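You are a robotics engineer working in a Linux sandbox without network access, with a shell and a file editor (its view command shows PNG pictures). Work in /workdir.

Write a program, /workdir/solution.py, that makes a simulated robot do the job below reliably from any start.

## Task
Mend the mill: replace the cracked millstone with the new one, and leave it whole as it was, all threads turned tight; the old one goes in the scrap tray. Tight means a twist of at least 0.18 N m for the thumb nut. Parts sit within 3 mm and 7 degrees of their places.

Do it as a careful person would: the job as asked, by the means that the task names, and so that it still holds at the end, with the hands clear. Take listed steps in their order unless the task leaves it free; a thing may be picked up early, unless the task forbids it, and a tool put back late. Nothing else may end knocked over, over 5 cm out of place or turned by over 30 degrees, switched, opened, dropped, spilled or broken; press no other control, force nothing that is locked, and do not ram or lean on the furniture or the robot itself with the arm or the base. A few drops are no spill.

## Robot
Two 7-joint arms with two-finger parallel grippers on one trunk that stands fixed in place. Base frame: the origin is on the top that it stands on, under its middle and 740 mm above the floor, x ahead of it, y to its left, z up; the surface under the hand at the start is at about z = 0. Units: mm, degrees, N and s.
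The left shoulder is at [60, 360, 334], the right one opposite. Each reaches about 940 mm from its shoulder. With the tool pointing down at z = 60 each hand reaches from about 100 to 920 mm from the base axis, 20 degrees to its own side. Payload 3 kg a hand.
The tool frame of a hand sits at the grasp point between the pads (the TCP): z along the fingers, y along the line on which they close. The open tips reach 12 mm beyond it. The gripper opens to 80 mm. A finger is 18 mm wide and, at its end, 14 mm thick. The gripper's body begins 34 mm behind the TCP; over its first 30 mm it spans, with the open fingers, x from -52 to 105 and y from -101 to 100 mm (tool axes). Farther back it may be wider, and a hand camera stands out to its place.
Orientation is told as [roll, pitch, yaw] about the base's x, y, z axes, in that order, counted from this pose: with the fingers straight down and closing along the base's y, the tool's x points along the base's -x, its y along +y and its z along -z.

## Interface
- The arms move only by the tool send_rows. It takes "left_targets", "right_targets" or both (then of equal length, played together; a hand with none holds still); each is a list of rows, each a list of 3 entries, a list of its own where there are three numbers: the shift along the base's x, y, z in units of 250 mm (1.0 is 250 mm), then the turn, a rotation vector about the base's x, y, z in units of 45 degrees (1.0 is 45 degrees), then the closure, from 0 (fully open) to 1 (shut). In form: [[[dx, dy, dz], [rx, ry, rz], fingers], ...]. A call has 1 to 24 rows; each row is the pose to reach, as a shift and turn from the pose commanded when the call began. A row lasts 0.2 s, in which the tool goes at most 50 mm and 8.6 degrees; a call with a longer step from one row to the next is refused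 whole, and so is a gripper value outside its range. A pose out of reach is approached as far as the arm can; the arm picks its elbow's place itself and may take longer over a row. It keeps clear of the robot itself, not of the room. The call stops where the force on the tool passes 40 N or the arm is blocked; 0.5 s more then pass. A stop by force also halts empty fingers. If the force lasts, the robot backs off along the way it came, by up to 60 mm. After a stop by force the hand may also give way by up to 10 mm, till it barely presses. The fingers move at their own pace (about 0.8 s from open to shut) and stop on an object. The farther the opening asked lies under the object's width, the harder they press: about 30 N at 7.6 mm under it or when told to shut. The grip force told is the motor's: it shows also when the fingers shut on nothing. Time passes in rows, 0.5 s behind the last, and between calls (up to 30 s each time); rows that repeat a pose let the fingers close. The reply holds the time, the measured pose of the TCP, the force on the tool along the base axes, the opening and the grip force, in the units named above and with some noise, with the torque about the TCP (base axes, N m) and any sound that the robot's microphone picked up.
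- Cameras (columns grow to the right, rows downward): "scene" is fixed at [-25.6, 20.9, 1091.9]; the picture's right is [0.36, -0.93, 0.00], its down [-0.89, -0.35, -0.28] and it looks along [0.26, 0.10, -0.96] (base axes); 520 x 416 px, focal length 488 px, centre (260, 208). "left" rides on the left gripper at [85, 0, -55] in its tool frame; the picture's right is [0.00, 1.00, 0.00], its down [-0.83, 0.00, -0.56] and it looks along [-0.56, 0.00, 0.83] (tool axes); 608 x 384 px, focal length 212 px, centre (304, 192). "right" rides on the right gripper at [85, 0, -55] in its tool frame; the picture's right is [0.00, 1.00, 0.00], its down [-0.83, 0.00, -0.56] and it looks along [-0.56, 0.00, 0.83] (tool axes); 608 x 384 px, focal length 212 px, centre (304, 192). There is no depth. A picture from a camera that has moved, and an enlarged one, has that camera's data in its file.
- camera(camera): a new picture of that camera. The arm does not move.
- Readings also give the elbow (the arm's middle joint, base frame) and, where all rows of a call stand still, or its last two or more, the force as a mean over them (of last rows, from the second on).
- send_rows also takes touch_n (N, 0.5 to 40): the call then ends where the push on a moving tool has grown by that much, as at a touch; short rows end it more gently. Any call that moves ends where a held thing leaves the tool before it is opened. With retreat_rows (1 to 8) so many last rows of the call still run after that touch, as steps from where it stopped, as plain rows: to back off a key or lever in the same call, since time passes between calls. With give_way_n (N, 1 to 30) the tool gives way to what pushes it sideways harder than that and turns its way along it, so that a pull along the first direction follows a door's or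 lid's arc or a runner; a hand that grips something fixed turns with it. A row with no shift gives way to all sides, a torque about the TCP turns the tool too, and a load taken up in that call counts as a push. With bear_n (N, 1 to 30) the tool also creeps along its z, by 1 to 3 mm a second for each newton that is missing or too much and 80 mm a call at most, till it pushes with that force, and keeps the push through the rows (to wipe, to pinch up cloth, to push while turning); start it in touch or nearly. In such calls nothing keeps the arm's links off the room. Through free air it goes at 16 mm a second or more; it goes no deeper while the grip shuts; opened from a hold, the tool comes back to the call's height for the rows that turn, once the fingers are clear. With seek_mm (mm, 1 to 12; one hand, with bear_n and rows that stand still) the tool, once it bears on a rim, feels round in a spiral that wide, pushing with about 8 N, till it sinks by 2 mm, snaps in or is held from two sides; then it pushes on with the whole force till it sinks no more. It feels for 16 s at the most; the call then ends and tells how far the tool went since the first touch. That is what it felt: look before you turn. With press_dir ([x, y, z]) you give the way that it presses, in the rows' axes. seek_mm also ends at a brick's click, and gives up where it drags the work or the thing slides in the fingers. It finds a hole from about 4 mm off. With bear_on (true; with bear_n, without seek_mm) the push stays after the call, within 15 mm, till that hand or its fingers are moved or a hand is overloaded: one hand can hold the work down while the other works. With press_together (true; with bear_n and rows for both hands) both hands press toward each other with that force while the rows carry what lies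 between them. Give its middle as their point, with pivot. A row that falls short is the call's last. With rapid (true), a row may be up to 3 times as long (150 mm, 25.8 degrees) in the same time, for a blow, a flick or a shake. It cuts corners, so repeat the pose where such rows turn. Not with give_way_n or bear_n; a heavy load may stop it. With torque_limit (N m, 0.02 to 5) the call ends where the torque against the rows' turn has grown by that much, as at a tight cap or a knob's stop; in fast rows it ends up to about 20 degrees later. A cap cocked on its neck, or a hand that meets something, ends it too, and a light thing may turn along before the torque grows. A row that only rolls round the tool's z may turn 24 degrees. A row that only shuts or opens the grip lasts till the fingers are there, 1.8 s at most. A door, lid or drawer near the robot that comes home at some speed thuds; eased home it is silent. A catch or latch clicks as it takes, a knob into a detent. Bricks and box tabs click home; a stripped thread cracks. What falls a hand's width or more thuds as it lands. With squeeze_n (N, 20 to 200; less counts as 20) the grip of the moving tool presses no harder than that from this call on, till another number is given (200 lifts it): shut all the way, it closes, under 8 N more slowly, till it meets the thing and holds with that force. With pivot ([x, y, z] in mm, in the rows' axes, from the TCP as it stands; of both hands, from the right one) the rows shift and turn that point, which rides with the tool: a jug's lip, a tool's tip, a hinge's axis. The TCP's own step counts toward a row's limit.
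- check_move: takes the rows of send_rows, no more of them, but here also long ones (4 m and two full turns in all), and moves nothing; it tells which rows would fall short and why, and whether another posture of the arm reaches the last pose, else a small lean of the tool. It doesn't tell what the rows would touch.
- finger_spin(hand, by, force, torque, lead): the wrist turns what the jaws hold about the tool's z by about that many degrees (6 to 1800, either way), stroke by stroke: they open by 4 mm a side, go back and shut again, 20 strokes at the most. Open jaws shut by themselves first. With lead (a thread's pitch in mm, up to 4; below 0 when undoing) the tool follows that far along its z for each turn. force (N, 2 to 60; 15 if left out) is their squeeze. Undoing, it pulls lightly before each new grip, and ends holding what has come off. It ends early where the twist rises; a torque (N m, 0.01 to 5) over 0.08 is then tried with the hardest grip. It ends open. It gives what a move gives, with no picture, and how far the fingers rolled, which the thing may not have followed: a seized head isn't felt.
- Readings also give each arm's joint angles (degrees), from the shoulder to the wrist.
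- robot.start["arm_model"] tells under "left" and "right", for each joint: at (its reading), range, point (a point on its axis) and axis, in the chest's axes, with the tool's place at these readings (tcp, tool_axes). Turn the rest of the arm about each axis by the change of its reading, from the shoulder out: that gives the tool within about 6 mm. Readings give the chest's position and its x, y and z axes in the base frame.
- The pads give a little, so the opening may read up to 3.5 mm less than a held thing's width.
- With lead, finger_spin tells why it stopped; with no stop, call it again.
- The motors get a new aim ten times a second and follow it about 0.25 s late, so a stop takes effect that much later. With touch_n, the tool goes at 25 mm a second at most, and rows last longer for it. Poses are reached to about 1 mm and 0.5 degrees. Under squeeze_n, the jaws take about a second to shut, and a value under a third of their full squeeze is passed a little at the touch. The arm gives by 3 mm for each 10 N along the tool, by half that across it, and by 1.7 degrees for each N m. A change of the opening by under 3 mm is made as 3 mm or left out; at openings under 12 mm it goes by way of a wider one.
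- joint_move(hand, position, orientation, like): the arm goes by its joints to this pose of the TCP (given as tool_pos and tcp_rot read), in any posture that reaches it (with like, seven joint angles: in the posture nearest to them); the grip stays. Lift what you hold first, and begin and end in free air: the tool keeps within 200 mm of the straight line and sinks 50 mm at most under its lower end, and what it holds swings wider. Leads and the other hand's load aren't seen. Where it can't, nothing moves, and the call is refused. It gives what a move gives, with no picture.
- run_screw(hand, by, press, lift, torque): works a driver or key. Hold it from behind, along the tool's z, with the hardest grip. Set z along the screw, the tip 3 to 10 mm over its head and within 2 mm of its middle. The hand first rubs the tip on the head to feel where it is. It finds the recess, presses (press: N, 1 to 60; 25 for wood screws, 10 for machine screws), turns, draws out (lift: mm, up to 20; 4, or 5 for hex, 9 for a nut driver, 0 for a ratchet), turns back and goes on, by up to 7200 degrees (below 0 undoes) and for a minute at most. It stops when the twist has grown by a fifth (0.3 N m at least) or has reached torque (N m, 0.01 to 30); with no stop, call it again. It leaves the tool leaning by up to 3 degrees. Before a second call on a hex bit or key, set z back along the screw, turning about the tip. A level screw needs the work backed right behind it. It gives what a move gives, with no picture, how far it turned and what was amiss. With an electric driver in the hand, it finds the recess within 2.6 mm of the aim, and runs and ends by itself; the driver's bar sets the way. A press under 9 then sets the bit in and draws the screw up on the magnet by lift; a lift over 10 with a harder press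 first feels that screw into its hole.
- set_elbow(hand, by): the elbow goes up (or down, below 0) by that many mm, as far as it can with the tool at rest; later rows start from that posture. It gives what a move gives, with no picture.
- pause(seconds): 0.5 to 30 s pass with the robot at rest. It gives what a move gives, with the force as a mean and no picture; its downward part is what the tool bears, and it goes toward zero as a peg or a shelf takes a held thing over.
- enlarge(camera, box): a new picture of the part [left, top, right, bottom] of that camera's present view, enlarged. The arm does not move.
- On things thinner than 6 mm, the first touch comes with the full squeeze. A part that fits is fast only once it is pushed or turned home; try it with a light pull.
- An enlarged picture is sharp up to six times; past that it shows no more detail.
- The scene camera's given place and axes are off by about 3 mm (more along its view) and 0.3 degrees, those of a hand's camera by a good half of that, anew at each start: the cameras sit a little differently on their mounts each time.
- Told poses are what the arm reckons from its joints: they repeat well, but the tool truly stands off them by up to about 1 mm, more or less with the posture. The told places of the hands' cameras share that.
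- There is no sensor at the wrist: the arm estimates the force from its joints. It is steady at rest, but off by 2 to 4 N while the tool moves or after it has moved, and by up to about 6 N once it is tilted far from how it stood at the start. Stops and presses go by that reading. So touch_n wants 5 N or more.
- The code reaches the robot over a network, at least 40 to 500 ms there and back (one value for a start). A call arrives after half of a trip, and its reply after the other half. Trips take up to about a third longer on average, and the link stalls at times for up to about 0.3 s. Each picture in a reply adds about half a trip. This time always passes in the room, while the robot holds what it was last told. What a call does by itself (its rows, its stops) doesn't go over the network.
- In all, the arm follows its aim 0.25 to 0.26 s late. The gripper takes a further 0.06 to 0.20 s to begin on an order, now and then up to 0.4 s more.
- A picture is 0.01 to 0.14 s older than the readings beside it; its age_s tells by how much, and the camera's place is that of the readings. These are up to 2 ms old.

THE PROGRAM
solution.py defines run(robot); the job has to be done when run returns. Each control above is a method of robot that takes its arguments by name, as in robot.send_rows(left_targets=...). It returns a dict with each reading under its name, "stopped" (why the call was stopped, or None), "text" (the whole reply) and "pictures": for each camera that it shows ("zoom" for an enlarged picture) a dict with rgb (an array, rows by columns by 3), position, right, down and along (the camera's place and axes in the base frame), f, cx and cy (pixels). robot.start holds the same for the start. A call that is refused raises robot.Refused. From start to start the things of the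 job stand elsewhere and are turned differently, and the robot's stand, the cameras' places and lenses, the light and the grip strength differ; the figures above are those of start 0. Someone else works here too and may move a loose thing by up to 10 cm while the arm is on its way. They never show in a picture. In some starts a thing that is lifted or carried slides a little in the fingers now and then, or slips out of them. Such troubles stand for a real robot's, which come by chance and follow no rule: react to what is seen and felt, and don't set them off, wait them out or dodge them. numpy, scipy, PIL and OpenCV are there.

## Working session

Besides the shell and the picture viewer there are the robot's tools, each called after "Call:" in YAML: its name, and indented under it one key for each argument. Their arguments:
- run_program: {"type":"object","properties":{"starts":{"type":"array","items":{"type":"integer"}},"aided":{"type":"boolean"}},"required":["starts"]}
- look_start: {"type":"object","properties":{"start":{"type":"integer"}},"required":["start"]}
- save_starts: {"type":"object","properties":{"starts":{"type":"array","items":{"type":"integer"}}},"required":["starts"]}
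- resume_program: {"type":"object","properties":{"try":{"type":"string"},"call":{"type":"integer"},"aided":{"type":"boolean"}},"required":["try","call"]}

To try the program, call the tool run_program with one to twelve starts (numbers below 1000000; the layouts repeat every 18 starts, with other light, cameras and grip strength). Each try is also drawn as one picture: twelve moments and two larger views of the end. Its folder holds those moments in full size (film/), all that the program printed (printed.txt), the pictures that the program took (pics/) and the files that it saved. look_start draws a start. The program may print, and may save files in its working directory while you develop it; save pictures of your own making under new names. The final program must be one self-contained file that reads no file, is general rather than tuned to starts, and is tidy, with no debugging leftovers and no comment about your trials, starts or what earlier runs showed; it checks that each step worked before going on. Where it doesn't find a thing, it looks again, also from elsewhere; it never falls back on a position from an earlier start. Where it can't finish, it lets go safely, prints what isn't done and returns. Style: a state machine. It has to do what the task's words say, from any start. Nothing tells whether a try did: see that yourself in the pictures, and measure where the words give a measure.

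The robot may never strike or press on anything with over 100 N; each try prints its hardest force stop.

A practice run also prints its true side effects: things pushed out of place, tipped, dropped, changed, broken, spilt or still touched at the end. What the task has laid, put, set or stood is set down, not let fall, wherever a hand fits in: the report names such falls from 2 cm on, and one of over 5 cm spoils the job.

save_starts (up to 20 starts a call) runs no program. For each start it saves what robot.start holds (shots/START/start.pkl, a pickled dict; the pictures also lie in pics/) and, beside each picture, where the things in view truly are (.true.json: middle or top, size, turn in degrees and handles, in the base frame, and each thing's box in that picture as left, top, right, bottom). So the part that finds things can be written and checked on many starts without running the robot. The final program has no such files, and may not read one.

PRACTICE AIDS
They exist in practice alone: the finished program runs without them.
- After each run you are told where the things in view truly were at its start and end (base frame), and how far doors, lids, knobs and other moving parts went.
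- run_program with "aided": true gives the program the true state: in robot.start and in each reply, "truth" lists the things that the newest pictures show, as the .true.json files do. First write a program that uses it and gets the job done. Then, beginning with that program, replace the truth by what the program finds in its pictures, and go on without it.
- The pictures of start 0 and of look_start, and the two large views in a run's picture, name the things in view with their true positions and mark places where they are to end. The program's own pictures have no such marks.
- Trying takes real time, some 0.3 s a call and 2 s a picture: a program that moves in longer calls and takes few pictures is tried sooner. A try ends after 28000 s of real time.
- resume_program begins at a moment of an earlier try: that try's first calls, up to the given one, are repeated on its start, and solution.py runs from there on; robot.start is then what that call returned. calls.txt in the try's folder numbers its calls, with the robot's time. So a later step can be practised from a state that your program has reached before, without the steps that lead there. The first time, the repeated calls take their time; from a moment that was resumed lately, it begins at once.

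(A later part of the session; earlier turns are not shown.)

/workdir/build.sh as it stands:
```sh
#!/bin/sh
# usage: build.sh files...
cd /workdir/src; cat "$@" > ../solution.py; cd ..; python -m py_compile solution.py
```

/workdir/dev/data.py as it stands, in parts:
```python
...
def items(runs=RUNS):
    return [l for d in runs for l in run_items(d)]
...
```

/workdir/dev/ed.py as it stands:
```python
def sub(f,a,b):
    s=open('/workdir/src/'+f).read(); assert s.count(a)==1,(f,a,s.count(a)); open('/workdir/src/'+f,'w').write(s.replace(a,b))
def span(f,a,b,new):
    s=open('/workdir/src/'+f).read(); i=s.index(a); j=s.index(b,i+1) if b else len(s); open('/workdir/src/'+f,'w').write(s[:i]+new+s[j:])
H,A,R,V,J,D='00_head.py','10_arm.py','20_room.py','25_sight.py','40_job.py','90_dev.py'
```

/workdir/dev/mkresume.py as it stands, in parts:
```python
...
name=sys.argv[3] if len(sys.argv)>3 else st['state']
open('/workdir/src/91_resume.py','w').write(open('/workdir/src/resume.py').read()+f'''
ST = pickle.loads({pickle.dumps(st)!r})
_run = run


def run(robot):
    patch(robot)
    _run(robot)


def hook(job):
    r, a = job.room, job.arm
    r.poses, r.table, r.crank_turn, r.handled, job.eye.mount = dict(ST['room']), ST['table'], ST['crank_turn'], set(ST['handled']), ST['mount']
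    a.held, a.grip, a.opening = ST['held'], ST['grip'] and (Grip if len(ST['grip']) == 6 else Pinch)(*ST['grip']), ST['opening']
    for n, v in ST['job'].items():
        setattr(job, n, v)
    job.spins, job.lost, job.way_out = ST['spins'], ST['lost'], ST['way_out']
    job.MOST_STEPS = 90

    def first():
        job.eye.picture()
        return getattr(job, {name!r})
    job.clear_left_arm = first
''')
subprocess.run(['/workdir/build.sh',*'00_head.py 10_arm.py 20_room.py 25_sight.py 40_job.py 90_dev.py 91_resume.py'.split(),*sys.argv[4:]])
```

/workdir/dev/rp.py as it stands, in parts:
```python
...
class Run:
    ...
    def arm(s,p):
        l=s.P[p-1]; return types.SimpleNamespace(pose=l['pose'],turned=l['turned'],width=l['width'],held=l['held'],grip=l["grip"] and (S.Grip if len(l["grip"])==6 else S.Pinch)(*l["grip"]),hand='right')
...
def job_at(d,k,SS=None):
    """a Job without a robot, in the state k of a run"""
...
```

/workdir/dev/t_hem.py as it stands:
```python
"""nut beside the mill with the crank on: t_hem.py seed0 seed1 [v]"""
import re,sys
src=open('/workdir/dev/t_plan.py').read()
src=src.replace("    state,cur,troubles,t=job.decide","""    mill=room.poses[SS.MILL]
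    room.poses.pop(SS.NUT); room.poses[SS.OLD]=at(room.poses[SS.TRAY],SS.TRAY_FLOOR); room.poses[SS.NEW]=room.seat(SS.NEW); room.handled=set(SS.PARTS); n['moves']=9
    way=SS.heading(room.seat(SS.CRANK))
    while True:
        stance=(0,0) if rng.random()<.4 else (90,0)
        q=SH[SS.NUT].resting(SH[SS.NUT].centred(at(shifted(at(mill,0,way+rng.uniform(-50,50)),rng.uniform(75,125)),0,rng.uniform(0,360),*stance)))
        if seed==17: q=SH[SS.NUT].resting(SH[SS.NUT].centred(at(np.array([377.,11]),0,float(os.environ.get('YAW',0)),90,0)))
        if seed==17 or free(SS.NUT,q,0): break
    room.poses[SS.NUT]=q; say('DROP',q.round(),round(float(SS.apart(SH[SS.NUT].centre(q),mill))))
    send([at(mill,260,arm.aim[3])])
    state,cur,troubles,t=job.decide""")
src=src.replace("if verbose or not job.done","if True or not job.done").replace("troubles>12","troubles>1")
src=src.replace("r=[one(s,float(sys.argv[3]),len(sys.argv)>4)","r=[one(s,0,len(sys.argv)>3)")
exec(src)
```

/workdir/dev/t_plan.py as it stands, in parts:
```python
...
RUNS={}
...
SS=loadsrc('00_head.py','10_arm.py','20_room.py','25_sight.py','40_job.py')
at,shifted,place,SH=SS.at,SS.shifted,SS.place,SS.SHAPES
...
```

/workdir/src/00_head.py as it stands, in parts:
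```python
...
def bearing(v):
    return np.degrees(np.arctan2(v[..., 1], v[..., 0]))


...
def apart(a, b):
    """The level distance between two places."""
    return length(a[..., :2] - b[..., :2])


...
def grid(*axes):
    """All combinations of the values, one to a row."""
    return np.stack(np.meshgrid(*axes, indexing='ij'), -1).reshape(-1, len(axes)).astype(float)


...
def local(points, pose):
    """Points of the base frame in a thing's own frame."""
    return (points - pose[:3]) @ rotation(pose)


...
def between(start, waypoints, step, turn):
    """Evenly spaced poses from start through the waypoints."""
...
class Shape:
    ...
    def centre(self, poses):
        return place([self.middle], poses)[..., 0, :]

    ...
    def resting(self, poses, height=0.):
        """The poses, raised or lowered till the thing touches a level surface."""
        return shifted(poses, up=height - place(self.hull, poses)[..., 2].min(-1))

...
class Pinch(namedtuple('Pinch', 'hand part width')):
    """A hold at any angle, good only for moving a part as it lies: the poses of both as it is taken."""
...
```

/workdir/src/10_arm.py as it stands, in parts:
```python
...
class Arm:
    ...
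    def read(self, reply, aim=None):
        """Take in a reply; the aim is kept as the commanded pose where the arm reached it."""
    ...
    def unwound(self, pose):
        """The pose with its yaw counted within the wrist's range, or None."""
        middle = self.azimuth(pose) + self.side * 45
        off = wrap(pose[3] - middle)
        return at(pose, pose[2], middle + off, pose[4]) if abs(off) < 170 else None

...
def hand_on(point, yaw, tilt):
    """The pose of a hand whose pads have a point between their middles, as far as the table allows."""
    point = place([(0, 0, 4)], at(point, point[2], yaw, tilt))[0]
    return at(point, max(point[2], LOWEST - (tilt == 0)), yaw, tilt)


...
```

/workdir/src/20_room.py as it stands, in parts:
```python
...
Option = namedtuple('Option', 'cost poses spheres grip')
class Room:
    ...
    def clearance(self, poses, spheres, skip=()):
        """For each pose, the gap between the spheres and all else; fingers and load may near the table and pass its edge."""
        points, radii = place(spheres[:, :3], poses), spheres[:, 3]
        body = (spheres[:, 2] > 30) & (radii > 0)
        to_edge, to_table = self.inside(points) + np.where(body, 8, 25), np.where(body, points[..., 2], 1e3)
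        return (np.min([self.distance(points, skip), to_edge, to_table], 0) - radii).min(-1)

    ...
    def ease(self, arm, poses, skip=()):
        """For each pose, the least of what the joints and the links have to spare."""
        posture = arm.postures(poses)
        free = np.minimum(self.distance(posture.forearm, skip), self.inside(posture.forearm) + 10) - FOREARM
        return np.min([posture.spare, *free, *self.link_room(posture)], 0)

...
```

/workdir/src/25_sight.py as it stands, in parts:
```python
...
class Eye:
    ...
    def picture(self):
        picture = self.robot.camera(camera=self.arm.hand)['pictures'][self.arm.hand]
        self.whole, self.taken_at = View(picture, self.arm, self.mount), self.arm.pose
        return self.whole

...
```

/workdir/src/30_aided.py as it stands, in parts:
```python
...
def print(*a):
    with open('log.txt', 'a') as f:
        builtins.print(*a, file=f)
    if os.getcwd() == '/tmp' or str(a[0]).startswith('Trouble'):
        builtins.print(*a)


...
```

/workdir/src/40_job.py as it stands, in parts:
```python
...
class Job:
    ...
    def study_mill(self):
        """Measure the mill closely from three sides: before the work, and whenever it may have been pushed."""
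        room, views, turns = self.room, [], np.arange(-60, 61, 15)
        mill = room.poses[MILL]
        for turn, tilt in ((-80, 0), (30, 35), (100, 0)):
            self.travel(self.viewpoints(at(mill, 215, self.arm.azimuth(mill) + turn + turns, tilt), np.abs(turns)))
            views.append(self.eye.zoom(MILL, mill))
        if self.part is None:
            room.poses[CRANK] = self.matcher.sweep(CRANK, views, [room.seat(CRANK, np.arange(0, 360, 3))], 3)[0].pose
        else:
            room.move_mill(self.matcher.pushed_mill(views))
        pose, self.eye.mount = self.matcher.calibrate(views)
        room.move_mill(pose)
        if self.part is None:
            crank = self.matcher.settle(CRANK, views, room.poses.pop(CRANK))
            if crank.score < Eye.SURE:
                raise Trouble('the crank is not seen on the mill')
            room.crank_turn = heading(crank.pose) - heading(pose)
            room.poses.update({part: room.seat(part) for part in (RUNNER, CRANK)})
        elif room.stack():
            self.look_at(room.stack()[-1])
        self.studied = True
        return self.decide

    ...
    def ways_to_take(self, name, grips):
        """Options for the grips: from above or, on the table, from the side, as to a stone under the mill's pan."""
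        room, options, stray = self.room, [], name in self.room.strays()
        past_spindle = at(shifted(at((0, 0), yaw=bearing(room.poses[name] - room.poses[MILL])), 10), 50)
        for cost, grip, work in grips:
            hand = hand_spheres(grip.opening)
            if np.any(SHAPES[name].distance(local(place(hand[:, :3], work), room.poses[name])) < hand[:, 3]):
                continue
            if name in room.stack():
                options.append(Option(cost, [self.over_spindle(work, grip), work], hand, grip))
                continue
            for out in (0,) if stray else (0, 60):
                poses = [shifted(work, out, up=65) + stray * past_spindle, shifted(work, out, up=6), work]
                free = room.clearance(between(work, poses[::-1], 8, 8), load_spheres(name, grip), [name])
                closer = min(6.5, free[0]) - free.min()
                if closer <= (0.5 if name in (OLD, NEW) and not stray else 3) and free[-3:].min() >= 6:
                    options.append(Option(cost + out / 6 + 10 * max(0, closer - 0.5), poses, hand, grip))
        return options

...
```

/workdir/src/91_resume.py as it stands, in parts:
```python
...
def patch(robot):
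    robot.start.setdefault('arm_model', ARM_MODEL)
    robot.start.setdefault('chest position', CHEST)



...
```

```bash
cd /workdir/dev && sed -n '/^def finger_spheres/,/^def hand_spheres/p;/^class Pinch/,/^def /p' ../src/10_arm.py; cat > t_h2.py <<'E'
from t_plan import *
import itertools
for L,(x,y,z,yaw,lean) in ((2,(305,69,0,188,0)),(4,(321,-69,0,235,0)),(5,(372,-86,14,41,90)),(7,(245,-5,0,132,0)),(8,(227,140,14,257,90)),(9,(340,-86,14,116,90))):
    d=RUNS[L]; k=[k for k,s in enumerate(Run(d).states) if s['state']=='approach'][0]
    _,job=job_at(d,k,SS); arm,room=job.arm,job.room
    for n in (SS.CRANK,SS.RUNNER,SS.OLD,SS.NEW): room.poses.pop(n)
    name=SS.NUT; pose=room.poses[name]=SH[name].resting(np.array([x,y,z,yaw,lean,0.])); mill=room.poses[SS.MILL]
    print('L',L,'mill',mill[:4],'bearing',SS.bearing(SH[name].centre(pose)-mill[:3]).round(),'r',SS.apart(SH[name].centre(pose),mill).round())
    bulk=place(SH[name].bulk,pose); point=place([(0,0,13)],pose)[0]
    for tilts,aheads in (((-30,0,20,40),(0,-6)),((50,),(0,-6)),((-30,0,20,40,50),(-10,))):
        G=[]
        for yw,tilt,ahead,up in SS.grid(range(0,360,15),tilts,aheads,(0,5)):
            work=shifted(SS.hand_on(point,yw,tilt),ahead*np.sign(tilt),up=up)
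            X,Y,Z=SS.local(bulk,work).T; ac=Y[(abs(X)<10)&(abs(Z)<13)]
            if len(ac):
                work,width=shifted(work,aside=(ac.min()+ac.max())/2),np.ptp(ac)+2; G.append((0,SS.Pinch(work,pose,width),work))
        O=job.ways_to_take(name,G); R=[]
        for o in O:
            f=arm.unwound(o.poses[0])
            if f is None: continue
            P=np.array(o.poses)+f-o.poses[0]
            R.append((room.clearance(SS.between(P[0],P,25,15),o.spheres,[name]).min(),P))
        R.sort(key=lambda r:-r[0]); R=R[:12]
        E=room.ease(arm,np.array([r[1][-1] for r in R]),[name]) if R else []
        print('  ',tilts,aheads,len(G),len(O),[(round(r[0],1),round(e),r[1][-1][3:5].round().tolist()) for r,e in list(zip(R,E))[:4]])
E
python t_h2.py
```

```text
def finger_spheres(opening):
    """Spheres (x, y, z, radius) that cover fingers and palm, in the frame of the hand's pose."""
    fingers = [(0, side * (opening / 2 + out), z, radius) for side in (-1, 1)
               for out, z, radius in ((8, -5, 10), (8, 3, 10), (11, 13, 11), (15, 24, 13), (19, 36, 14))]
    return np.array(fingers + [(0, y, 52, 19) for y in np.linspace(-85, 85, 11)])


def hand_spheres(opening):
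L 2 mill [310.4 150.    0.  -90.6] bearing -94.0 r 81.0
   (-30, 0, 20, 40) (0, -6) 384 224 [(np.float64(9.2), -1, [270.0, 40.0]), (np.float64(8.9), -1, [270.0, 40.0]), (np.float64(5.7), -1, [255.0, 40.0]), (np.float64(5.3), -1, [255.0, 40.0])]
   (50,) (0, -6) 96 56 [(np.float64(9.1), -1, [270.0, 50.0]), (np.float64(5.6), -1, [255.0, 50.0]), (np.float64(4.4), -1, [255.0, 50.0]), (np.float64(4.4), -1, [270.0, 50.0])]
   (-30, 0, 20, 40, 50) (-10,) 240 140 [(np.float64(-0.2), -1, [270.0, 40.0]), (np.float64(-0.2), -1, [270.0, 50.0]), (np.float64(-0.7), -1, [270.0, 40.0]), (np.float64(-0.7), -1, [270.0, 50.0])]
L 4 mill [360.3   0.3   0.  -89.4] bearing -120.0 r 80.0
   (-30, 0, 20, 40) (0, -6) 384 208 [(np.float64(9.4), -1, [240.0, 40.0]), (np.float64(9.1), -1, [240.0, 40.0]), (np.float64(3.8), -1, [240.0, 40.0]), (np.float64(3.5), -1, [240.0, 40.0])]
   (50,) (0, -6) 96 52 [(np.float64(9.3), -20, [240.0, 50.0]), (np.float64(4.4), -20, [240.0, 50.0]), (np.float64(3.7), -13, [240.0, 50.0]), (np.float64(3.4), -14, [240.0, 50.0])]
   (-30, 0, 20, 40, 50) (-10,) 240 130 [(np.float64(0.2), -1, [240.0, 40.0]), (np.float64(0.1), -9, [240.0, 50.0]), (np.float64(-0.3), -1, [240.0, 40.0]), (np.float64(-0.4), -10, [240.0, 50.0])]
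L 5 mill [359.8   0.2   0.  -89.8] bearing -75.0 r 82.0
   (-30, 0, 20, 40) (0, -6) 384 208 [(np.float64(-2.1), 33, [-60.0, 40.0]), (np.float64(-2.2), 33, [-60.0, 40.0]), (np.float64(-2.5), 36, [-45.0, 40.0]), (np.float64(-2.7), 29, [-60.0, 20.0])]
   (50,) (0, -6) 96 52 [(np.float64(-2.6), 40, [-45.0, 50.0]), (np.float64(-3.8), 40, [-45.0, 50.0]), (np.float64(-4.4), 35, [-60.0, 50.0]), (np.float64(-4.4), 35, [-60.0, 50.0])]
   (-30, 0, 20, 40, 50) (-10,) 240 130 [(np.float64(-4.3), 32, [-75.0, 40.0]), (np.float64(-5.1), 35, [-60.0, 50.0]), (np.float64(-5.1), 33, [-60.0, 40.0]), (np.float64(-5.9), 40, [-45.0, 50.0])]
L 7 mill [310.7  49.7   0.  -90.6] bearing -140.0 r 85.0
   (-30, 0, 20, 40) (0, -6) 384 112 [(np.float64(-1.3), 25, [210.0, 40.0]), (np.float64(-2.0), 24, [210.0, 40.0]), (np.float64(-3.7), 11, [210.0, 20.0]), (np.float64(-3.7), 12, [210.0, 20.0])]
   (50,) (0, -6) 96 28 [(np.float64(-4.8), 22, [210.0, 50.0]), (np.float64(-5.1), 21, [210.0, 50.0]), (np.float64(-8.0), -1, [225.0, 50.0]), (np.float64(-8.5), -1, [225.0, 50.0])]
   (-30, 0, 20, 40, 50) (-10,) 240 70 [(np.float64(-2.0), 26, [210.0, 40.0]), (np.float64(-3.8), 26, [210.0, 40.0]), (np.float64(-4.0), 22, [210.0, 50.0]), (np.float64(-5.2), -1, [225.0, 40.0])]
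L 8 mill [259.6 199.9  -0.  -90.7] bearing -116.0 r 79.0
   (-30, 0, 20, 40) (0, -6) 384 208 [(np.float64(8.9), -1, [240.0, 40.0]), (np.float64(8.5), -1, [240.0, 40.0]), (np.float64(5.3), -1, [255.0, 40.0]), (np.float64(4.8), -1, [255.0, 40.0])]
   (50,) (0, -6) 96 52 [(np.float64(8.8), -1, [240.0, 50.0]), (np.float64(5.2), -1, [255.0, 50.0]), (np.float64(5.2), -1, [240.0, 50.0]), (np.float64(4.6), -1, [255.0, 50.0])]
   (-30, 0, 20, 40, 50) (-10,) 240 130 [(np.float64(-0.2), -1, [240.0, 40.0]), (np.float64(-0.3), -1, [240.0, 50.0]), (np.float64(-1.0), -1, [240.0, 40.0]), (np.float64(-1.1), -1, [240.0, 50.0])]
L 9 mill [360.5   0.6  -0.  -90.4] bearing -108.0 r 81.0
   (-30, 0, 20, 40) (0, -6) 384 224 [(np.float64(8.1), -1, [255.0, 40.0]), (np.float64(7.7), -1, [255.0, 40.0]), (np.float64(4.4), -1, [240.0, 40.0]), (np.float64(3.8), -1, [240.0, 40.0])]
   (50,) (0, -6) 96 56 [(np.float64(8.1), -1, [255.0, 50.0]), (np.float64(5.2), -1, [255.0, 50.0]), (np.float64(4.3), -9, [240.0, 50.0]), (np.float64(3.7), -10, [240.0, 50.0])]
   (-30, 0, 20, 40, 50) (-10,) 240 140 [(np.float64(-0.9), -1, [255.0, 50.0]), (np.float64(-1.2), -1, [255.0, 40.0]), (np.float64(-1.7), -1, [255.0, 40.0]), (np.float64(-1.8), -1, [255.0, 50.0])]
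```

```bash
cd /workdir && PYTHONPATH=dev python - <<'E'
from ed import *
sub(J,"""            for out in (0,) if stray else (0, 60):
""","""            for out in (0,) if stray else (0, 60, -60) if work[4] < 0 else (0, 60):
""")
sub(J,"Option(cost + out / 6 + 10","Option(cost + abs(out) / 6 + 10")
E
cd dev; (for s in 20 22 23 36 37 38 39 40 41 42; do python t_hem.py $s $((s+1)); done) > /tmp/h1.txt 2>&1 & 
cd /workdir/dev; (for s in 25 26 27 43 44 45 46 47 48 49; do python t_hem.py $s $((s+1)); done) > /tmp/h2.txt 2>&1; wait; cat /tmp/h1.txt /tmp/h2.txt | grep L; python t_hem.py 20 21 v | head -40
```

```text
20 L 2 done 12 {'moves': 9, 'drops': 0, 'tight': 1} 0 ['DROP [305.  69.   0. 188.   0.   0.] 81'] 7s
22 L 4 done 12 {'moves': 9, 'drops': 0, 'tight': 1} 0 ['DROP [321. -69.   0. 235.   0.   0.] 79'] 8s
23 L 5 FAIL 24 {'moves': 9, 'drops': 0} 2 ['DROP [372. -86.  14.  41.  90.   0.] 81', 'TROUBLE the fingers cannot get at the thumb nut', 'TROUBLE the fingers cannot get at the thumb nut'] 19s
36 L 0 done 12 {'moves': 9, 'drops': 0} 0 ['DROP [339. -18.   0. 145.   0.   0.] 120'] 4s
37 L 1 done 12 {'moves': 9, 'drops': 0} 0 ['DROP [248.  26.   0.  23.   0.   0.] 124'] 7s
38 L 2 done 12 {'moves': 9, 'drops': 0} 0 ['DROP [271.  57.  14. 228.  90.   0.] 111'] 2s
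39 L 3 FAIL 24 {'moves': 9, 'drops': 0} 2 ['DROP [275.  27.  14. 110.  90.   0.] 82', 'TROUBLE the fingers cannot get at the thumb nut', 'TROUBLE the fingers cannot get at the thumb nut'] 21s
40 L 4 done 17 {'moves': 9, 'drops': 0, 'tight': 1} 0 ['DROP [433. -82.  14. 122.  90.   0.] 99'] 8s
41 L 5 done 17 {'moves': 9, 'drops': 0, 'tight': 1} 0 ['DROP [392. -62.  14. 298.  90.   0.] 81'] 6s
42 L 6 done 12 {'moves': 9, 'drops': 0, 'tight': 1} 0 ['DROP [200.  93.  14. 251.  90.   0.] 118'] 5s
25 L 7 FAIL 24 {'moves': 9, 'drops': 0} 2 ['DROP [245.  -5.   0. 132.   0.   0.] 86', 'TROUBLE the fingers cannot get at the thumb nut', 'TROUBLE the fingers cannot get at the thumb nut'] 25s
26 L 8 done 17 {'moves': 9, 'drops': 0, 'tight': 1} 0 ['DROP [227. 140.  14. 257.  90.   0.] 78'] 6s
27 L 9 FAIL 24 {'moves': 9, 'drops': 0} 2 ['DROP [340. -86.  14. 116.  90.   0.] 81', 'TROUBLE the fingers cannot get at the thumb nut', 'TROUBLE the fingers cannot get at the thumb nut'] 19s
43 L 7 done 23 {'moves': 9, 'drops': 0, 'tight': 1} 0 ['DROP [274. -39.   0.   1.   0.   0.] 96'] 18s
44 L 8 done 17 {'moves': 9, 'drops': 0} 0 ['DROP [221. 113.   0. 349.   0.   0.] 95'] 7s
45 L 9 done 17 {'moves': 9, 'drops': 0} 0 ['DROP [ 362. -102.   14.  292.   90.    0.] 113'] 7s
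46 L 10 done 17 {'moves': 9, 'drops': 0, 'tight': 1} 0 ['DROP [245. 102.  14. 224.  90.   0.] 89'] 6s
47 L 11 done 17 {'moves': 9, 'drops': 0, 'tight': 1} 0 ['DROP [ 177. -107.   14.   37.   90.    0.] 98'] 8s
48 L 12 done 12 {'moves': 9, 'drops': 0} 0 ['DROP [328. -49.   0. 250.   0.   0.] 101'] 4s
49 L 13 done 23 {'moves': 9, 'drops': 0, 'tight': 1} 0 ['DROP [199. -49.   0. 225.   0.   0.] 95'] 17s
DROP [305.  69.   0. 188.   0.   0.] 81
approach thumb nut
   travel 7 20 None
   travel 7 160 None
   travel 7 280 None
   travel 2 20 None
   travel 2 160 None
   travel 2 280 180 [305.  67.  16.  90. -30.   0.] Pinch
lift thumb nut
after_taking thumb nut
set_aside thumb nut
   travel 2 600 87 [364. -13.  16. 116. -30.   0.] Pinch
approach thumb nut
   travel 7 72 1 [363. -12.  17. 100.   0.   0.] Grip
lift thumb nut
after_taking thumb nut
fit thumb nut
   travel 2 24 0 [310. 150. 151.  96.   0.   0.] Grip
screw_on thumb nut
inspect thumb nut
20 L 2 done 12 {'moves': 9, 'drops': 0, 'tight': 1} 0 ['DROP [305.  69.   0. 188.   0.   0.] 81'] 7s
1 1
```

```bash
cd /workdir && cat src/resume.py | head -40; sed -n 192,203p runs/061_start1007/calls.txt; cd dev; python - <<'E'
from t_plan import *
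import subprocess
d=RUNS[17]; print(d); R=Run(d)
st=[s for s in R.states if s['state']=='approach' and s['job']['part']==SS.NUT][-1]
print({k:v for k,v in st['room'].items()}, st['job'], st['crank_turn'], st['table'])
st=dict(st); st['room']=dict(st['room']); st['lost']={SS.NUT:st['room'].pop(SS.NUT)}
st['lost'][SS.NUT]=np.array([377.,11,0,0,0,0]); st['handled']=set(SS.PARTS); st['mount']=np.zeros_like(st['mount']); st['way_out']=[]
st['job']=dict(st['job'],studied=False,part=SS.NUT); st['spins']={}
open('/workdir/src/91_resume.py','w').write(open('/workdir/src/resume.py').read()+f'''
ST = pickle.loads({pickle.dumps(st)!r})
_run = run


def run(robot):
    patch(robot)
    _run(robot)


def hook(job):
    r, a = job.room, job.arm
    r.poses, r.table, r.crank_turn, r.handled = dict(ST['room']), ST['table'], ST['crank_turn'], set(ST['handled'])
    a.opening = 80
    for n, v in ST['job'].items():
        setattr(job, n, v)
    job.lost = ST['lost']
    job.MOST_STEPS = 90

    def first():
        job.eye.picture()
        return job.decide
    job.clear_left_arm = first
''')
subprocess.run(['/workdir/build.sh',*'00_head.py 10_arm.py 20_room.py 25_sight.py 40_job.py 90_dev.py 91_resume.py'.split()])
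E
rm -rf /tmp/srcx; cp -r /workdir/src /tmp/srcx; (SRC=/tmp/srcx/ nice -n 15 python t_plan.py 0 54 0.15 > /tmp/plan.txt 2>&1 &)
```

```text
ARM_MODEL = {'left': {'at': [15.76, 14.46, 3.24, 92.77, -0.85, 72.76, 19.23], 'range': [[-164.0, 164.0], [-99.0, 99.0], [-164.0, 164.0], [6.0, 174.0], [-164.0, 164.0], [-33.0, 179.0], [-209.0, 119.0]], 'point': [[60.0, 360.0, 0.0], [60.0, 360.0, 0.0], [136.0, 338.6, 306.0], [211.5, 312.4, 285.4], [581.4, 185.2, 250.7], [581.4, 185.2, 250.7], [664.6, 156.3, 143.7]], 'axis': [[0.0, 0.0, -1.0], [0.2716, 0.9624, 0.0], [-0.2404, 0.0678, -0.9683], [0.3239, 0.946, -0.0141], [-0.9024, 0.3134, 0.2958], [0.3281, 0.9446, 0.0001], [-0.0006, 0.0001, 1.0]], 'slides': [False, False, False, False, False, False, False], 'tcp': [664.7, 156.3, 43.7], 'tool_axes': [[-1.0, -0.0013, -0.0006], [-0.0013, 1.0, -0.0001], [0.0006, -0.0001, -1.0]]}, 'right': {'at': [3.83, -52.63, -2.92, 155.76, -2.47, 76.94, 2.46], 'range': [[-164.0, 164.0], [-99.0, 99.0], [-164.0, 164.0], [6.0, 174.0], [-164.0, 164.0], [-33.0, 179.0], [-209.0, 119.0]], 'point': [[60.0, -360.0, 0.0], [60.0, -360.0, 0.0], [-190.6, -376.8, 191.8], [-140.4, -377.6, 257.3], [252.0, -363.2, 250.2], [252.0, -363.2, 250.2], [339.8, -359.4, 143.0]], 'axis': [[0.0, 0.0, 1.0], [-0.0668, 0.9978, 0.0], [-0.793, -0.0531, 0.607], [-0.0359, 0.9985, 0.0404], [0.9727, 0.0441, -0.2276], [-0.0457, 0.999, -0.0015], [-0.0016, -0.0016, -1.0]], 'slides': [False, False, False, False, False, False, False], 'tcp': [339.6, -359.5, 43.0], 'tool_axes': [[-1.0, -0.0028, 0.0016], [-0.0028, 1.0, -0.0016], [-0.0016, -0.0016, -1.0]]}}
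CHEST = [0.0, 0.0, 334.1]


def patch(robot):
    robot.start.setdefault('arm_model', ARM_MODEL)
    robot.start.setdefault('chest position', CHEST)


192 331.1 s send_rows
193 332.1 s send_rows
194 332.4 s enlarge
195 337.1 s send_rows
196 337.3 s check_move
197 338.6 s send_rows
198 339.0 s check_move
199 341.6 s send_rows
200 342.5 s send_rows
201 342.7 s camera
202 348.9 s enlarge
203 352.3 s enlarge
/workdir/runs/027_start89
{'mill': array([360. , 100.6,   0. , -90.4,   0. ,   0. ]), 'leaflet': array([508.8, 440. ,   0. , 278.1,   0. ,  -0. ]), 'thumb nut': array([445.3, -46.3,   0. , 256.9,  -0. ,   0. ]), 'scrap tray': array([ 255.4, -131.6,   -0. ,   79. ,   -0. ,   -0. ]), 'cracked millstone': array([ 251.9, -132.6,    2.3,  -22.6,   -0. ,    1.1]), 'new millstone': array([360. , 100.6,  64. , -90.4,   0. ,   0. ]), 'runner stone': array([360. , 100.6,  80. , 270.5,   0. ,   0. ]), 'crank': array([360. , 100.6, 120. , 270.5,   0. ,   0. ])} {'part': 'thumb nut', 'fitting': np.True_, 'studied': True, 'tight': False} 360.88081917452996 [355.  106.6  -0.   90.   -0.   -0. ]
```

Call:
resume_program:
  try: "061_start1007"
  call: 194

```text
start 1007: the program ran to its end; ended at 673 s after 162 calls; force stops 0; side effects: none; picture: runs/062_start1007/film.png
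truly, at the start (base frame, mm): new millstone middle [259.0, 240.0, 8.0], turned 120.0 degrees; runner stone middle [360.0, 100.0, 107.0], turned -90.0 degrees; mill crank middle [360.0, 61.0, 142.0], turned -90.0 degrees; thumb nut middle [360.0, 100.0, 145.0], turned -90.0 degrees; cracked millstone middle [360.0, 100.0, 72.0], turned -90.0 degrees; leaflet middle [509.0, 436.0, 133.0], turned -82.0 degrees
truly, at the end (base frame, mm): runner stone middle [361.0, 99.0, 106.0], turned -93.0 degrees; mill crank middle [358.0, 61.0, 142.0], turned -94.0 degrees; cracked millstone middle [260.0, -133.0, 12.0], turned -164.0 degrees; scrap tray top [259.0, -133.0, 4.0], turned -104.0 degrees; scrap tray middle [259.0, -133.0, 15.0], turned -104.0 degrees; poppy seed mill middle [348.0, 99.0, 75.0], turned -92.0 degrees
done True t=671 pics 42 gap 421 ['404:lift:the thumb nut slipped out of th', '495:lift:the thumb nut slipped out of th']
```

```bash
cd /workdir; grep -v "sweep\|in_fingers\|elbow gap" runs/062_start1007/log.txt | cut -c1-170 | head -150; cat /tmp/plan.txt | cut -c1-260; ./build.sh 00_head.py 10_arm.py 20_room.py 25_sight.py 40_job.py; diff solution.py old/solution_061.py
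```

```text
[ 332.4 c  1 p  1] STUDY_MILL thumb nut fitting
[ 337.6 c  3 p  1]    travel of 9 () cost 6 [360.  100.6 215.  -23.1   0.    0. ] NoneType 0.1s
[ 342.2 c  6 p  2]    travel of 9 () cost 6 [360.  100.6 215.   86.9  35.    0. ] NoneType 0.1s
[ 345.9 c  9 p  3]    travel of 9 () cost 4 [360.  100.6 215.  156.9   0.    0. ] NoneType 0.1s
[ 345.9 c 10 p  4]    calibrate [360.1  98.9  -0.  -89.2  -0.   -0. ] [ 1.6  1.   1.1 -0.1  0.3  0. ]  0.5s
[ 345.9 c 11 p  5]    check crank 0.47 [359.6  99.  120.3 270.2   2.6   0. ]  0.3s
[ 345.9 c 11 p  5] SEARCH thumb nut fitting
[ 350.6 c 13 p  5]    travel of 195 () cost -2 [337.7  18.3 250.  169.5  34.    0. ] NoneType 0.2s
[ 350.6 c 15 p  7]    identify thumb nut 0.43 [382.8   1.4  10.4 122.5  66.8   0. ]  3.6s
[ 350.6 c 15 p  7]    hunt thumb nut 0.43 [382.8   1.4  10.4 122.5  66.8   0. ]  9.2s
[ 350.6 c 15 p  7] APPROACH thumb nut fitting
[ 350.6 c 15 p  7]    travel of 0 (7,) None 0.0s
[ 350.6 c 15 p  7]    travel of 8 (7,) None 0.0s
[ 350.6 c 15 p  7]    travel of 280 (7,) None 0.5s
[ 350.6 c 15 p  7]    travel of 0 (2,) None 0.0s
[ 367.1 c 17 p  7]    travel of 8 (2,) cost 203 [377.3  10.   19.2 122.5 -25.    0. ] Grip 0.1s
[ 367.1 c 18 p  8]    check thumb nut 0.59 [382.9   0.1  10.7 122.2  65.7   0. ]  0.4s
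[ 373.5 c 21 p  9]    check thumb nut 0.56 [382.8  -0.2  10.4 123.1  65.1   0. ]  0.4s
[ 373.5 c 21 p  9] LIFT thumb nut 
[ 378.5 c 24 p 10] SET_ASIDE thumb nut 
[ 383.1 c 26 p 10]    travel of 600 () cost 123 [482.7 -49.1  18.7 176.8 -25.    0. ] Grip 0.9s
[ 386.1 c 28 p 10]    stop send_rows stopped in row 6 (right hand): the force on the tool changed by as much as was asked; the commanded pose now l [483.3 -49.1  19.4] 28
[ 388.3 c 31 p 11]    check thumb nut 0.54 [492.6 -50.2  11.  177.6  64.8  -0.1]  0.3s
[ 388.3 c 31 p 11] APPROACH thumb nut 
[ 388.3 c 31 p 11]    travel of 0 (7,) None 0.0s
[ 395.9 c 34 p 11]    travel of 28 (7,) cost 23 [480.1 -49.7  20.5  -2.4 -10.    0. ] Grip 0.1s
[ 395.9 c 35 p 12]    check thumb nut 0.48 [488.8 -49.8  10.8 178.2  58.4  -0.1]  0.3s
[ 395.9 c 36 p 13]    check thumb nut 0.49 [488.8 -49.9  10.8 178.4  58.4  -0.1]  0.3s
[ 400.0 c 39 p 14]    check thumb nut 0.58 [486.5 -51.   10.1 175.9  58.4  -0.1]  0.2s
[ 400.0 c 39 p 14] LIFT thumb nut 
[ 404.4 c 41 p 14]    stop send_rows stopped in row 7 (right hand): the held thing left the tool; the commanded pose is now the measured one [476.4 -49.7  82.2] 0.0
[ 404.4 c 41 p 14] TROUBLE the thumb nut slipped out of the fingers
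[ 404.4 c 41 p 14] RECOVER thumb nut 
[ 407.0 c 44 p 14] SEARCH thumb nut 
[ 410.3 c 46 p 14]    travel of 206 () cost -2 [528.  -45.9 250.    5.9  34.    0. ] NoneType 0.2s
[ 410.3 c 48 p 16]    identify thumb nut 0.65 [426.8 -60.8  25.1  -2.8 181.3   0. ]  2.8s
[ 410.3 c 48 p 16]    hunt thumb nut 0.65 [426.8 -60.8  25.1  -2.8 181.3   0. ]  9.2s
[ 410.3 c 48 p 16] APPROACH thumb nut 
[ 410.3 c 48 p 16]    travel of 0 (7,) None 0.0s
[ 425.4 c 50 p 16]    travel of 504 (7,) cost 245 [426.4 -61.5  16.1  80.  -10.    0. ] Grip 0.7s
[ 425.4 c 51 p 17]    check thumb nut 0.62 [425.8 -63.7  24.7  -0.  179.7   0. ]  0.3s
[ 425.4 c 52 p 18]    check thumb nut 0.62 [425.8 -63.4  24.5   5.6 179.4   0. ]  0.3s
[ 429.6 c 55 p 19]    check thumb nut 0.38 [426.  -63.4  22.8   8.1 179.7   0. ]  0.3s
[ 429.6 c 55 p 19] LIFT thumb nut 
[ 433.7 c 58 p 20] SET_ASIDE thumb nut 
[ 439.9 c 60 p 20]    travel of 600 () cost 140 [ 483.6 -125.9   20.1   -3.2   50.     0. ] Grip 1.0s
[ 442.9 c 62 p 20]    stop send_rows stopped in row 6 (right hand): the force on the tool changed by as much as was asked; the commanded pose now l [ 484.3 -125.9   22.7]
[ 446.6 c 66 p 21]    check thumb nut 0.19 [ 490.9 -121.7   26.5    4.4 -113.9   74.5]  0.3s
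[ 446.6 c 68 p 23]    identify thumb nut 0.40 [ 501.1 -122.7   15.   181.3   90.2    0. ]  3.1s
[ 446.6 c 69 p 24]    identify thumb nut 0.41 [ 501.1 -122.7   15.2  180.9   90.2    0. ]  3.0s
[ 446.6 c 69 p 24]    hunt thumb nut 0.41 [ 501.1 -122.7   15.2  180.9   90.2    0. ]  9.4s
[ 446.6 c 70 p 25]    check thumb nut 0.39 [ 501.1 -122.7   15.5  181.    90.6   -0. ]  0.3s
[ 446.6 c 70 p 25] APPROACH thumb nut 
[ 446.6 c 70 p 25]    travel of 0 (7,) None 0.0s
[ 461.1 c 72 p 25]    travel of 28 (7,) cost 63 [ 487.4 -122.9   19.3    1.   -10.     0. ] Grip 0.1s
[ 461.1 c 73 p 26]    check thumb nut 0.63 [ 500.2 -122.8   15.9  180.1   90.8    0. ]  0.2s
[ 464.7 c 76 p 27]    check thumb nut 0.43 [ 501.5 -123.    14.7  179.7   90.6    0. ]  0.2s
[ 464.7 c 76 p 27] LIFT thumb nut 
[ 468.9 c 79 p 28] SET_ASIDE thumb nut 
[ 476.1 c 81 p 28]    travel of 600 () cost 148 [ 452.5 -178.7   20.4  146.8   50.     0. ] Grip 1.0s
[ 480.2 c 84 p 28]    stop send_rows stopped in row 7 (right hand): the force on the tool changed by as much as was asked; the commanded pose now l [ 452.2 -179.1   20.2]
[ 482.9 c 87 p 29]    check thumb nut 0.60 [ 447.1 -176.2   -0.   -33.3   -0.    -0. ]  0.2s
[ 482.9 c 87 p 29] APPROACH thumb nut 
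[ 487.6 c 89 p 29]    travel of 72 (7,) cost 4 [ 447.1 -176.2   17.   220.     0.     0. ] Grip 0.1s
[ 487.6 c 90 p 30]    check thumb nut 0.51 [ 447.2 -175.9    0.   -33.3   -0.     0. ]  0.2s
[ 491.1 c 93 p 31]    check thumb nut 0.44 [ 447.4 -175.6   -0.   -33.3   -0.    -0. ]  0.2s
[ 491.1 c 93 p 31] LIFT thumb nut fitting
[ 495.2 c 95 p 31]    stop send_rows stopped in row 7 (right hand): the held thing left the tool; the commanded pose is now the measured one [ 446.7 -175.6   81.7] 0.0
[ 495.2 c 95 p 31] TROUBLE the thumb nut slipped out of the fingers
[ 495.2 c 95 p 31] RECOVER thumb nut fitting
[ 497.2 c 98 p 31] SEARCH thumb nut 
[ 502.2 c100 p 31]    travel of 158 () cost 2 [ 429.5 -139.5  250.   115.5   34.     0. ] NoneType 0.2s
[ 502.2 c102 p 33]    identify thumb nut 0.56 [ 447.1 -176.6    0.     0.     0.     0. ]  3.1s
[ 502.2 c102 p 33]    hunt thumb nut 0.56 [ 447.1 -176.6    0.     0.     0.     0. ]  9.0s
[ 502.2 c102 p 33] APPROACH thumb nut 
[ 514.8 c104 p 33]    travel of 72 (7,) cost 4 [ 447.1 -176.6   17.   120.     0.     0. ] Grip 0.1s
[ 514.8 c105 p 34]    check thumb nut 0.48 [ 446.8 -176.8    0.     0.    -0.     0. ]  0.2s
[ 518.3 c108 p 35]    check thumb nut 0.45 [ 446.7 -177.    -0.     0.    -0.    -0. ]  0.2s
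[ 518.3 c108 p 35] LIFT thumb nut fitting
[ 522.2 c111 p 36] FIT thumb nut fitting
[ 527.1 c113 p 36]    travel of 24 () cost 0 [360.4  98.3 150.9 120.8  -0.9   0. ] Grip 0.1s
[ 531.0 c116 p 37]    stop send_rows stopped in row 8 (right hand): the force on the tool changed by as much as was asked; the commanded pose now l [360.5  98.3 157.8] 29
[ 531.0 c116 p 37] SCREW_ON thumb nut fitting
[ 531.0 c118 p 37]    strokes [-38.2 241.8] 0.0s
[ 581.2 c139 p 37]    stop send_rows stopped in row 4 (right hand): the torque grew by the amount asked; the commanded pose is now the measured one [360.8  99.2 154.2] 29
[ 633.2 c150 p 37]    stop finger_spin the twist at the wrist rose to the torque asked for [360.   99.5 151.2] 45.0
[ 633.2 c150 p 37]    text ['fingers rolled: 289.0', 'strokes: 4', 'stopped: the twist at the wrist rose to the torque asked for']
[ 663.6 c151 p 37]    stop finger_spin the twist at the wrist rose to the torque asked for [361.7 100.5 152.3] 45.2
[ 663.6 c151 p 37]    text ['fingers rolled: 211.0', 'strokes: 4', 'stopped: the twist at the wrist rose to the torque asked for']
[ 665.9 c153 p 37] INSPECT thumb nut fitting
[ 667.9 c155 p 37]    travel of 24 () cost 0 [360.1  98.9 215.   64.9   0.    0. ] NoneType 0.1s
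[ 667.9 c156 p 38]    check thumb nut 0.58 [360.8  98.  133.1   0.8   0.    0. ]  0.3s
[ 671.1 c158 p 38]    travel of 144 () cost 0 [ 255.4 -131.6  260.    60.    34.     0. ] NoneType 0.2s
[ 671.1 c159 p 39]    check scrap tray 0.63 [ 258.6 -135.    -0.    76.    -0.    -0. ]  0.3s
[ 671.1 c160 p 40]    check scrap tray 0.63 [ 259.  -134.9   -0.    76.4   -0.    -0. ]  0.3s
[ 671.1 c161 p 41]    check cracked millstone 0.61 [ 259.7 -134.3    4.   -21.5   -0.    37.4]  0.2s
[ 671.1 c162 p 42]    check cracked millstone 0.61 [ 259.7 -134.3    4.    16.    -0.     0. ]  0.2s
[ 671.1 c162 p 42] FINISH thumb nut fitting
[ 671.1 c162 p 42] END done True
3 L 3 done 57 {'moves': 1, 'drops': 2, 'tight': 1} 0 ['DROP thumb nut [291. 107.  58. 151.  65.   0.]', 'DROP runner stone [188.  69.   0. 250.   0.   0.]'] 13s
25 L 7 done 52 {'moves': 2, 'drops': 1, 'tight': 1} 0 ['DROP crank [231.   4.   0. -43.   0.   0.]'] 18s
27 L 9 done 67 {'moves': 1, 'drops': 3, 'tight': 1} 0 ['DROP runner stone [461.  32.  28.  47.  90.   0.]', 'DROP runner stone [241. 122.   0. -22.   0.   0.]', 'DROP thumb nut [407. -15.  48. 278.   0.   0.]'] 14s
31 L 13 done 58 {'moves': 0, 'drops': 3, 'tight': 1} 0 ['DROP crank [ 286.  -74.    0. -107.    0.    0.]', 'DROP crank [ 339.  -47.    0. -137.    0.    0.]', 'DROP crank [346.  56.   0. 273.   0.   0.]'] 24s
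35 L 17 done 70 {'moves': 2, 'drops': 1, 'tight': 1} 0 ['DROP thumb nut [388.  57.  48. 267.   0.   0.]'] 17s
44 L 8 done 57 {'moves': 2, 'drops': 1, 'tight': 1} 0 ['DROP thumb nut [298. 174.  48. 278.   0.   0.]'] 15s
47 L 11 done 72 {'moves': 0, 'drops': 1} 8 ['DROP cracked millstone [ 163. -165.   28.  -73.    0.    0.]', 'TROUBLE there is no clear way to the next step', 'TROUBLE there is no clear way to the next step', 'TROUBLE there is no clear way to the next step'] 6s
54 54
1203d1202
<         self.hemmed_in = set()              # loose parts that the mill has to be taken down for
1394c1393
<         fallen = room.strays() + room.piled() + [name for name in ORDER if room.in_tray(name)] + list(self.hemmed_in)
---
>         fallen = room.strays() + room.piled() + [name for name in ORDER if room.in_tray(name)]
1413,1414c1412
<         ready = name in ORDER and below == ORDER[:ORDER.index(name)] and room.built() >= len(below)
<         return ready and not room.strays() and not self.hemmed_in
---
>         return name in ORDER and below == ORDER[:ORDER.index(name)] and room.built() >= len(below) and not room.strays()
1474c1472
<             for out in (0,) if stray else (0, 60, -60) if work[4] < 0 else (0, 60):
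---
>             for out in (0,) if stray else (0, 60):
1479c1477
<                     options.append(Option(cost + abs(out) / 6 + 10 * max(0, closer - 0.5), poses, hand, grip))
---
>                     options.append(Option(cost + out / 6 + 10 * max(0, closer - 0.5), poses, hand, grip))
1499,1500c1497
<             if room.stack() and not threaded and apart(pose, room.poses[MILL]) < 160:
<                 self.hemmed_in.add(name)
---
>             if name in room.strays() and room.stack():
1541d1537
<         self.hemmed_in.discard(name)
```

View /workdir/runs/062_start1007/film.png

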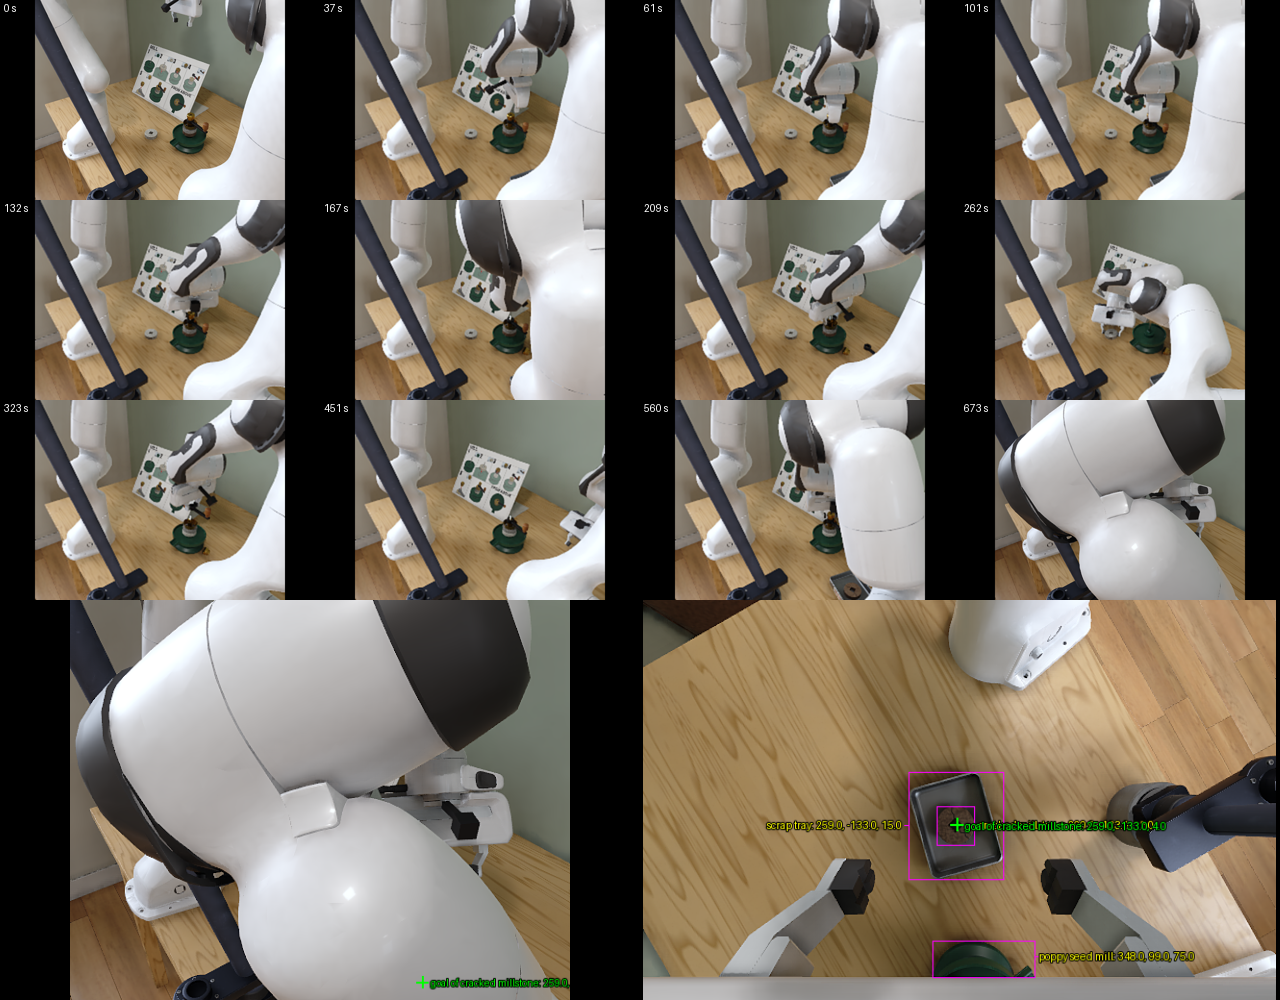

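```bash
cd /workdir && pkill -f t_plan.py; cp solution.py old/solution_063.py && rm -rf old/src_063 && cp -r src old/src_063 && grep -c "pickle\|DEV\[" solution.py; awk 'length>130' solution.py | wc -l; python -m pyflakes solution.py 2>&1 | head
```

```text
0
0
python3.13: No module named pyflakes
```

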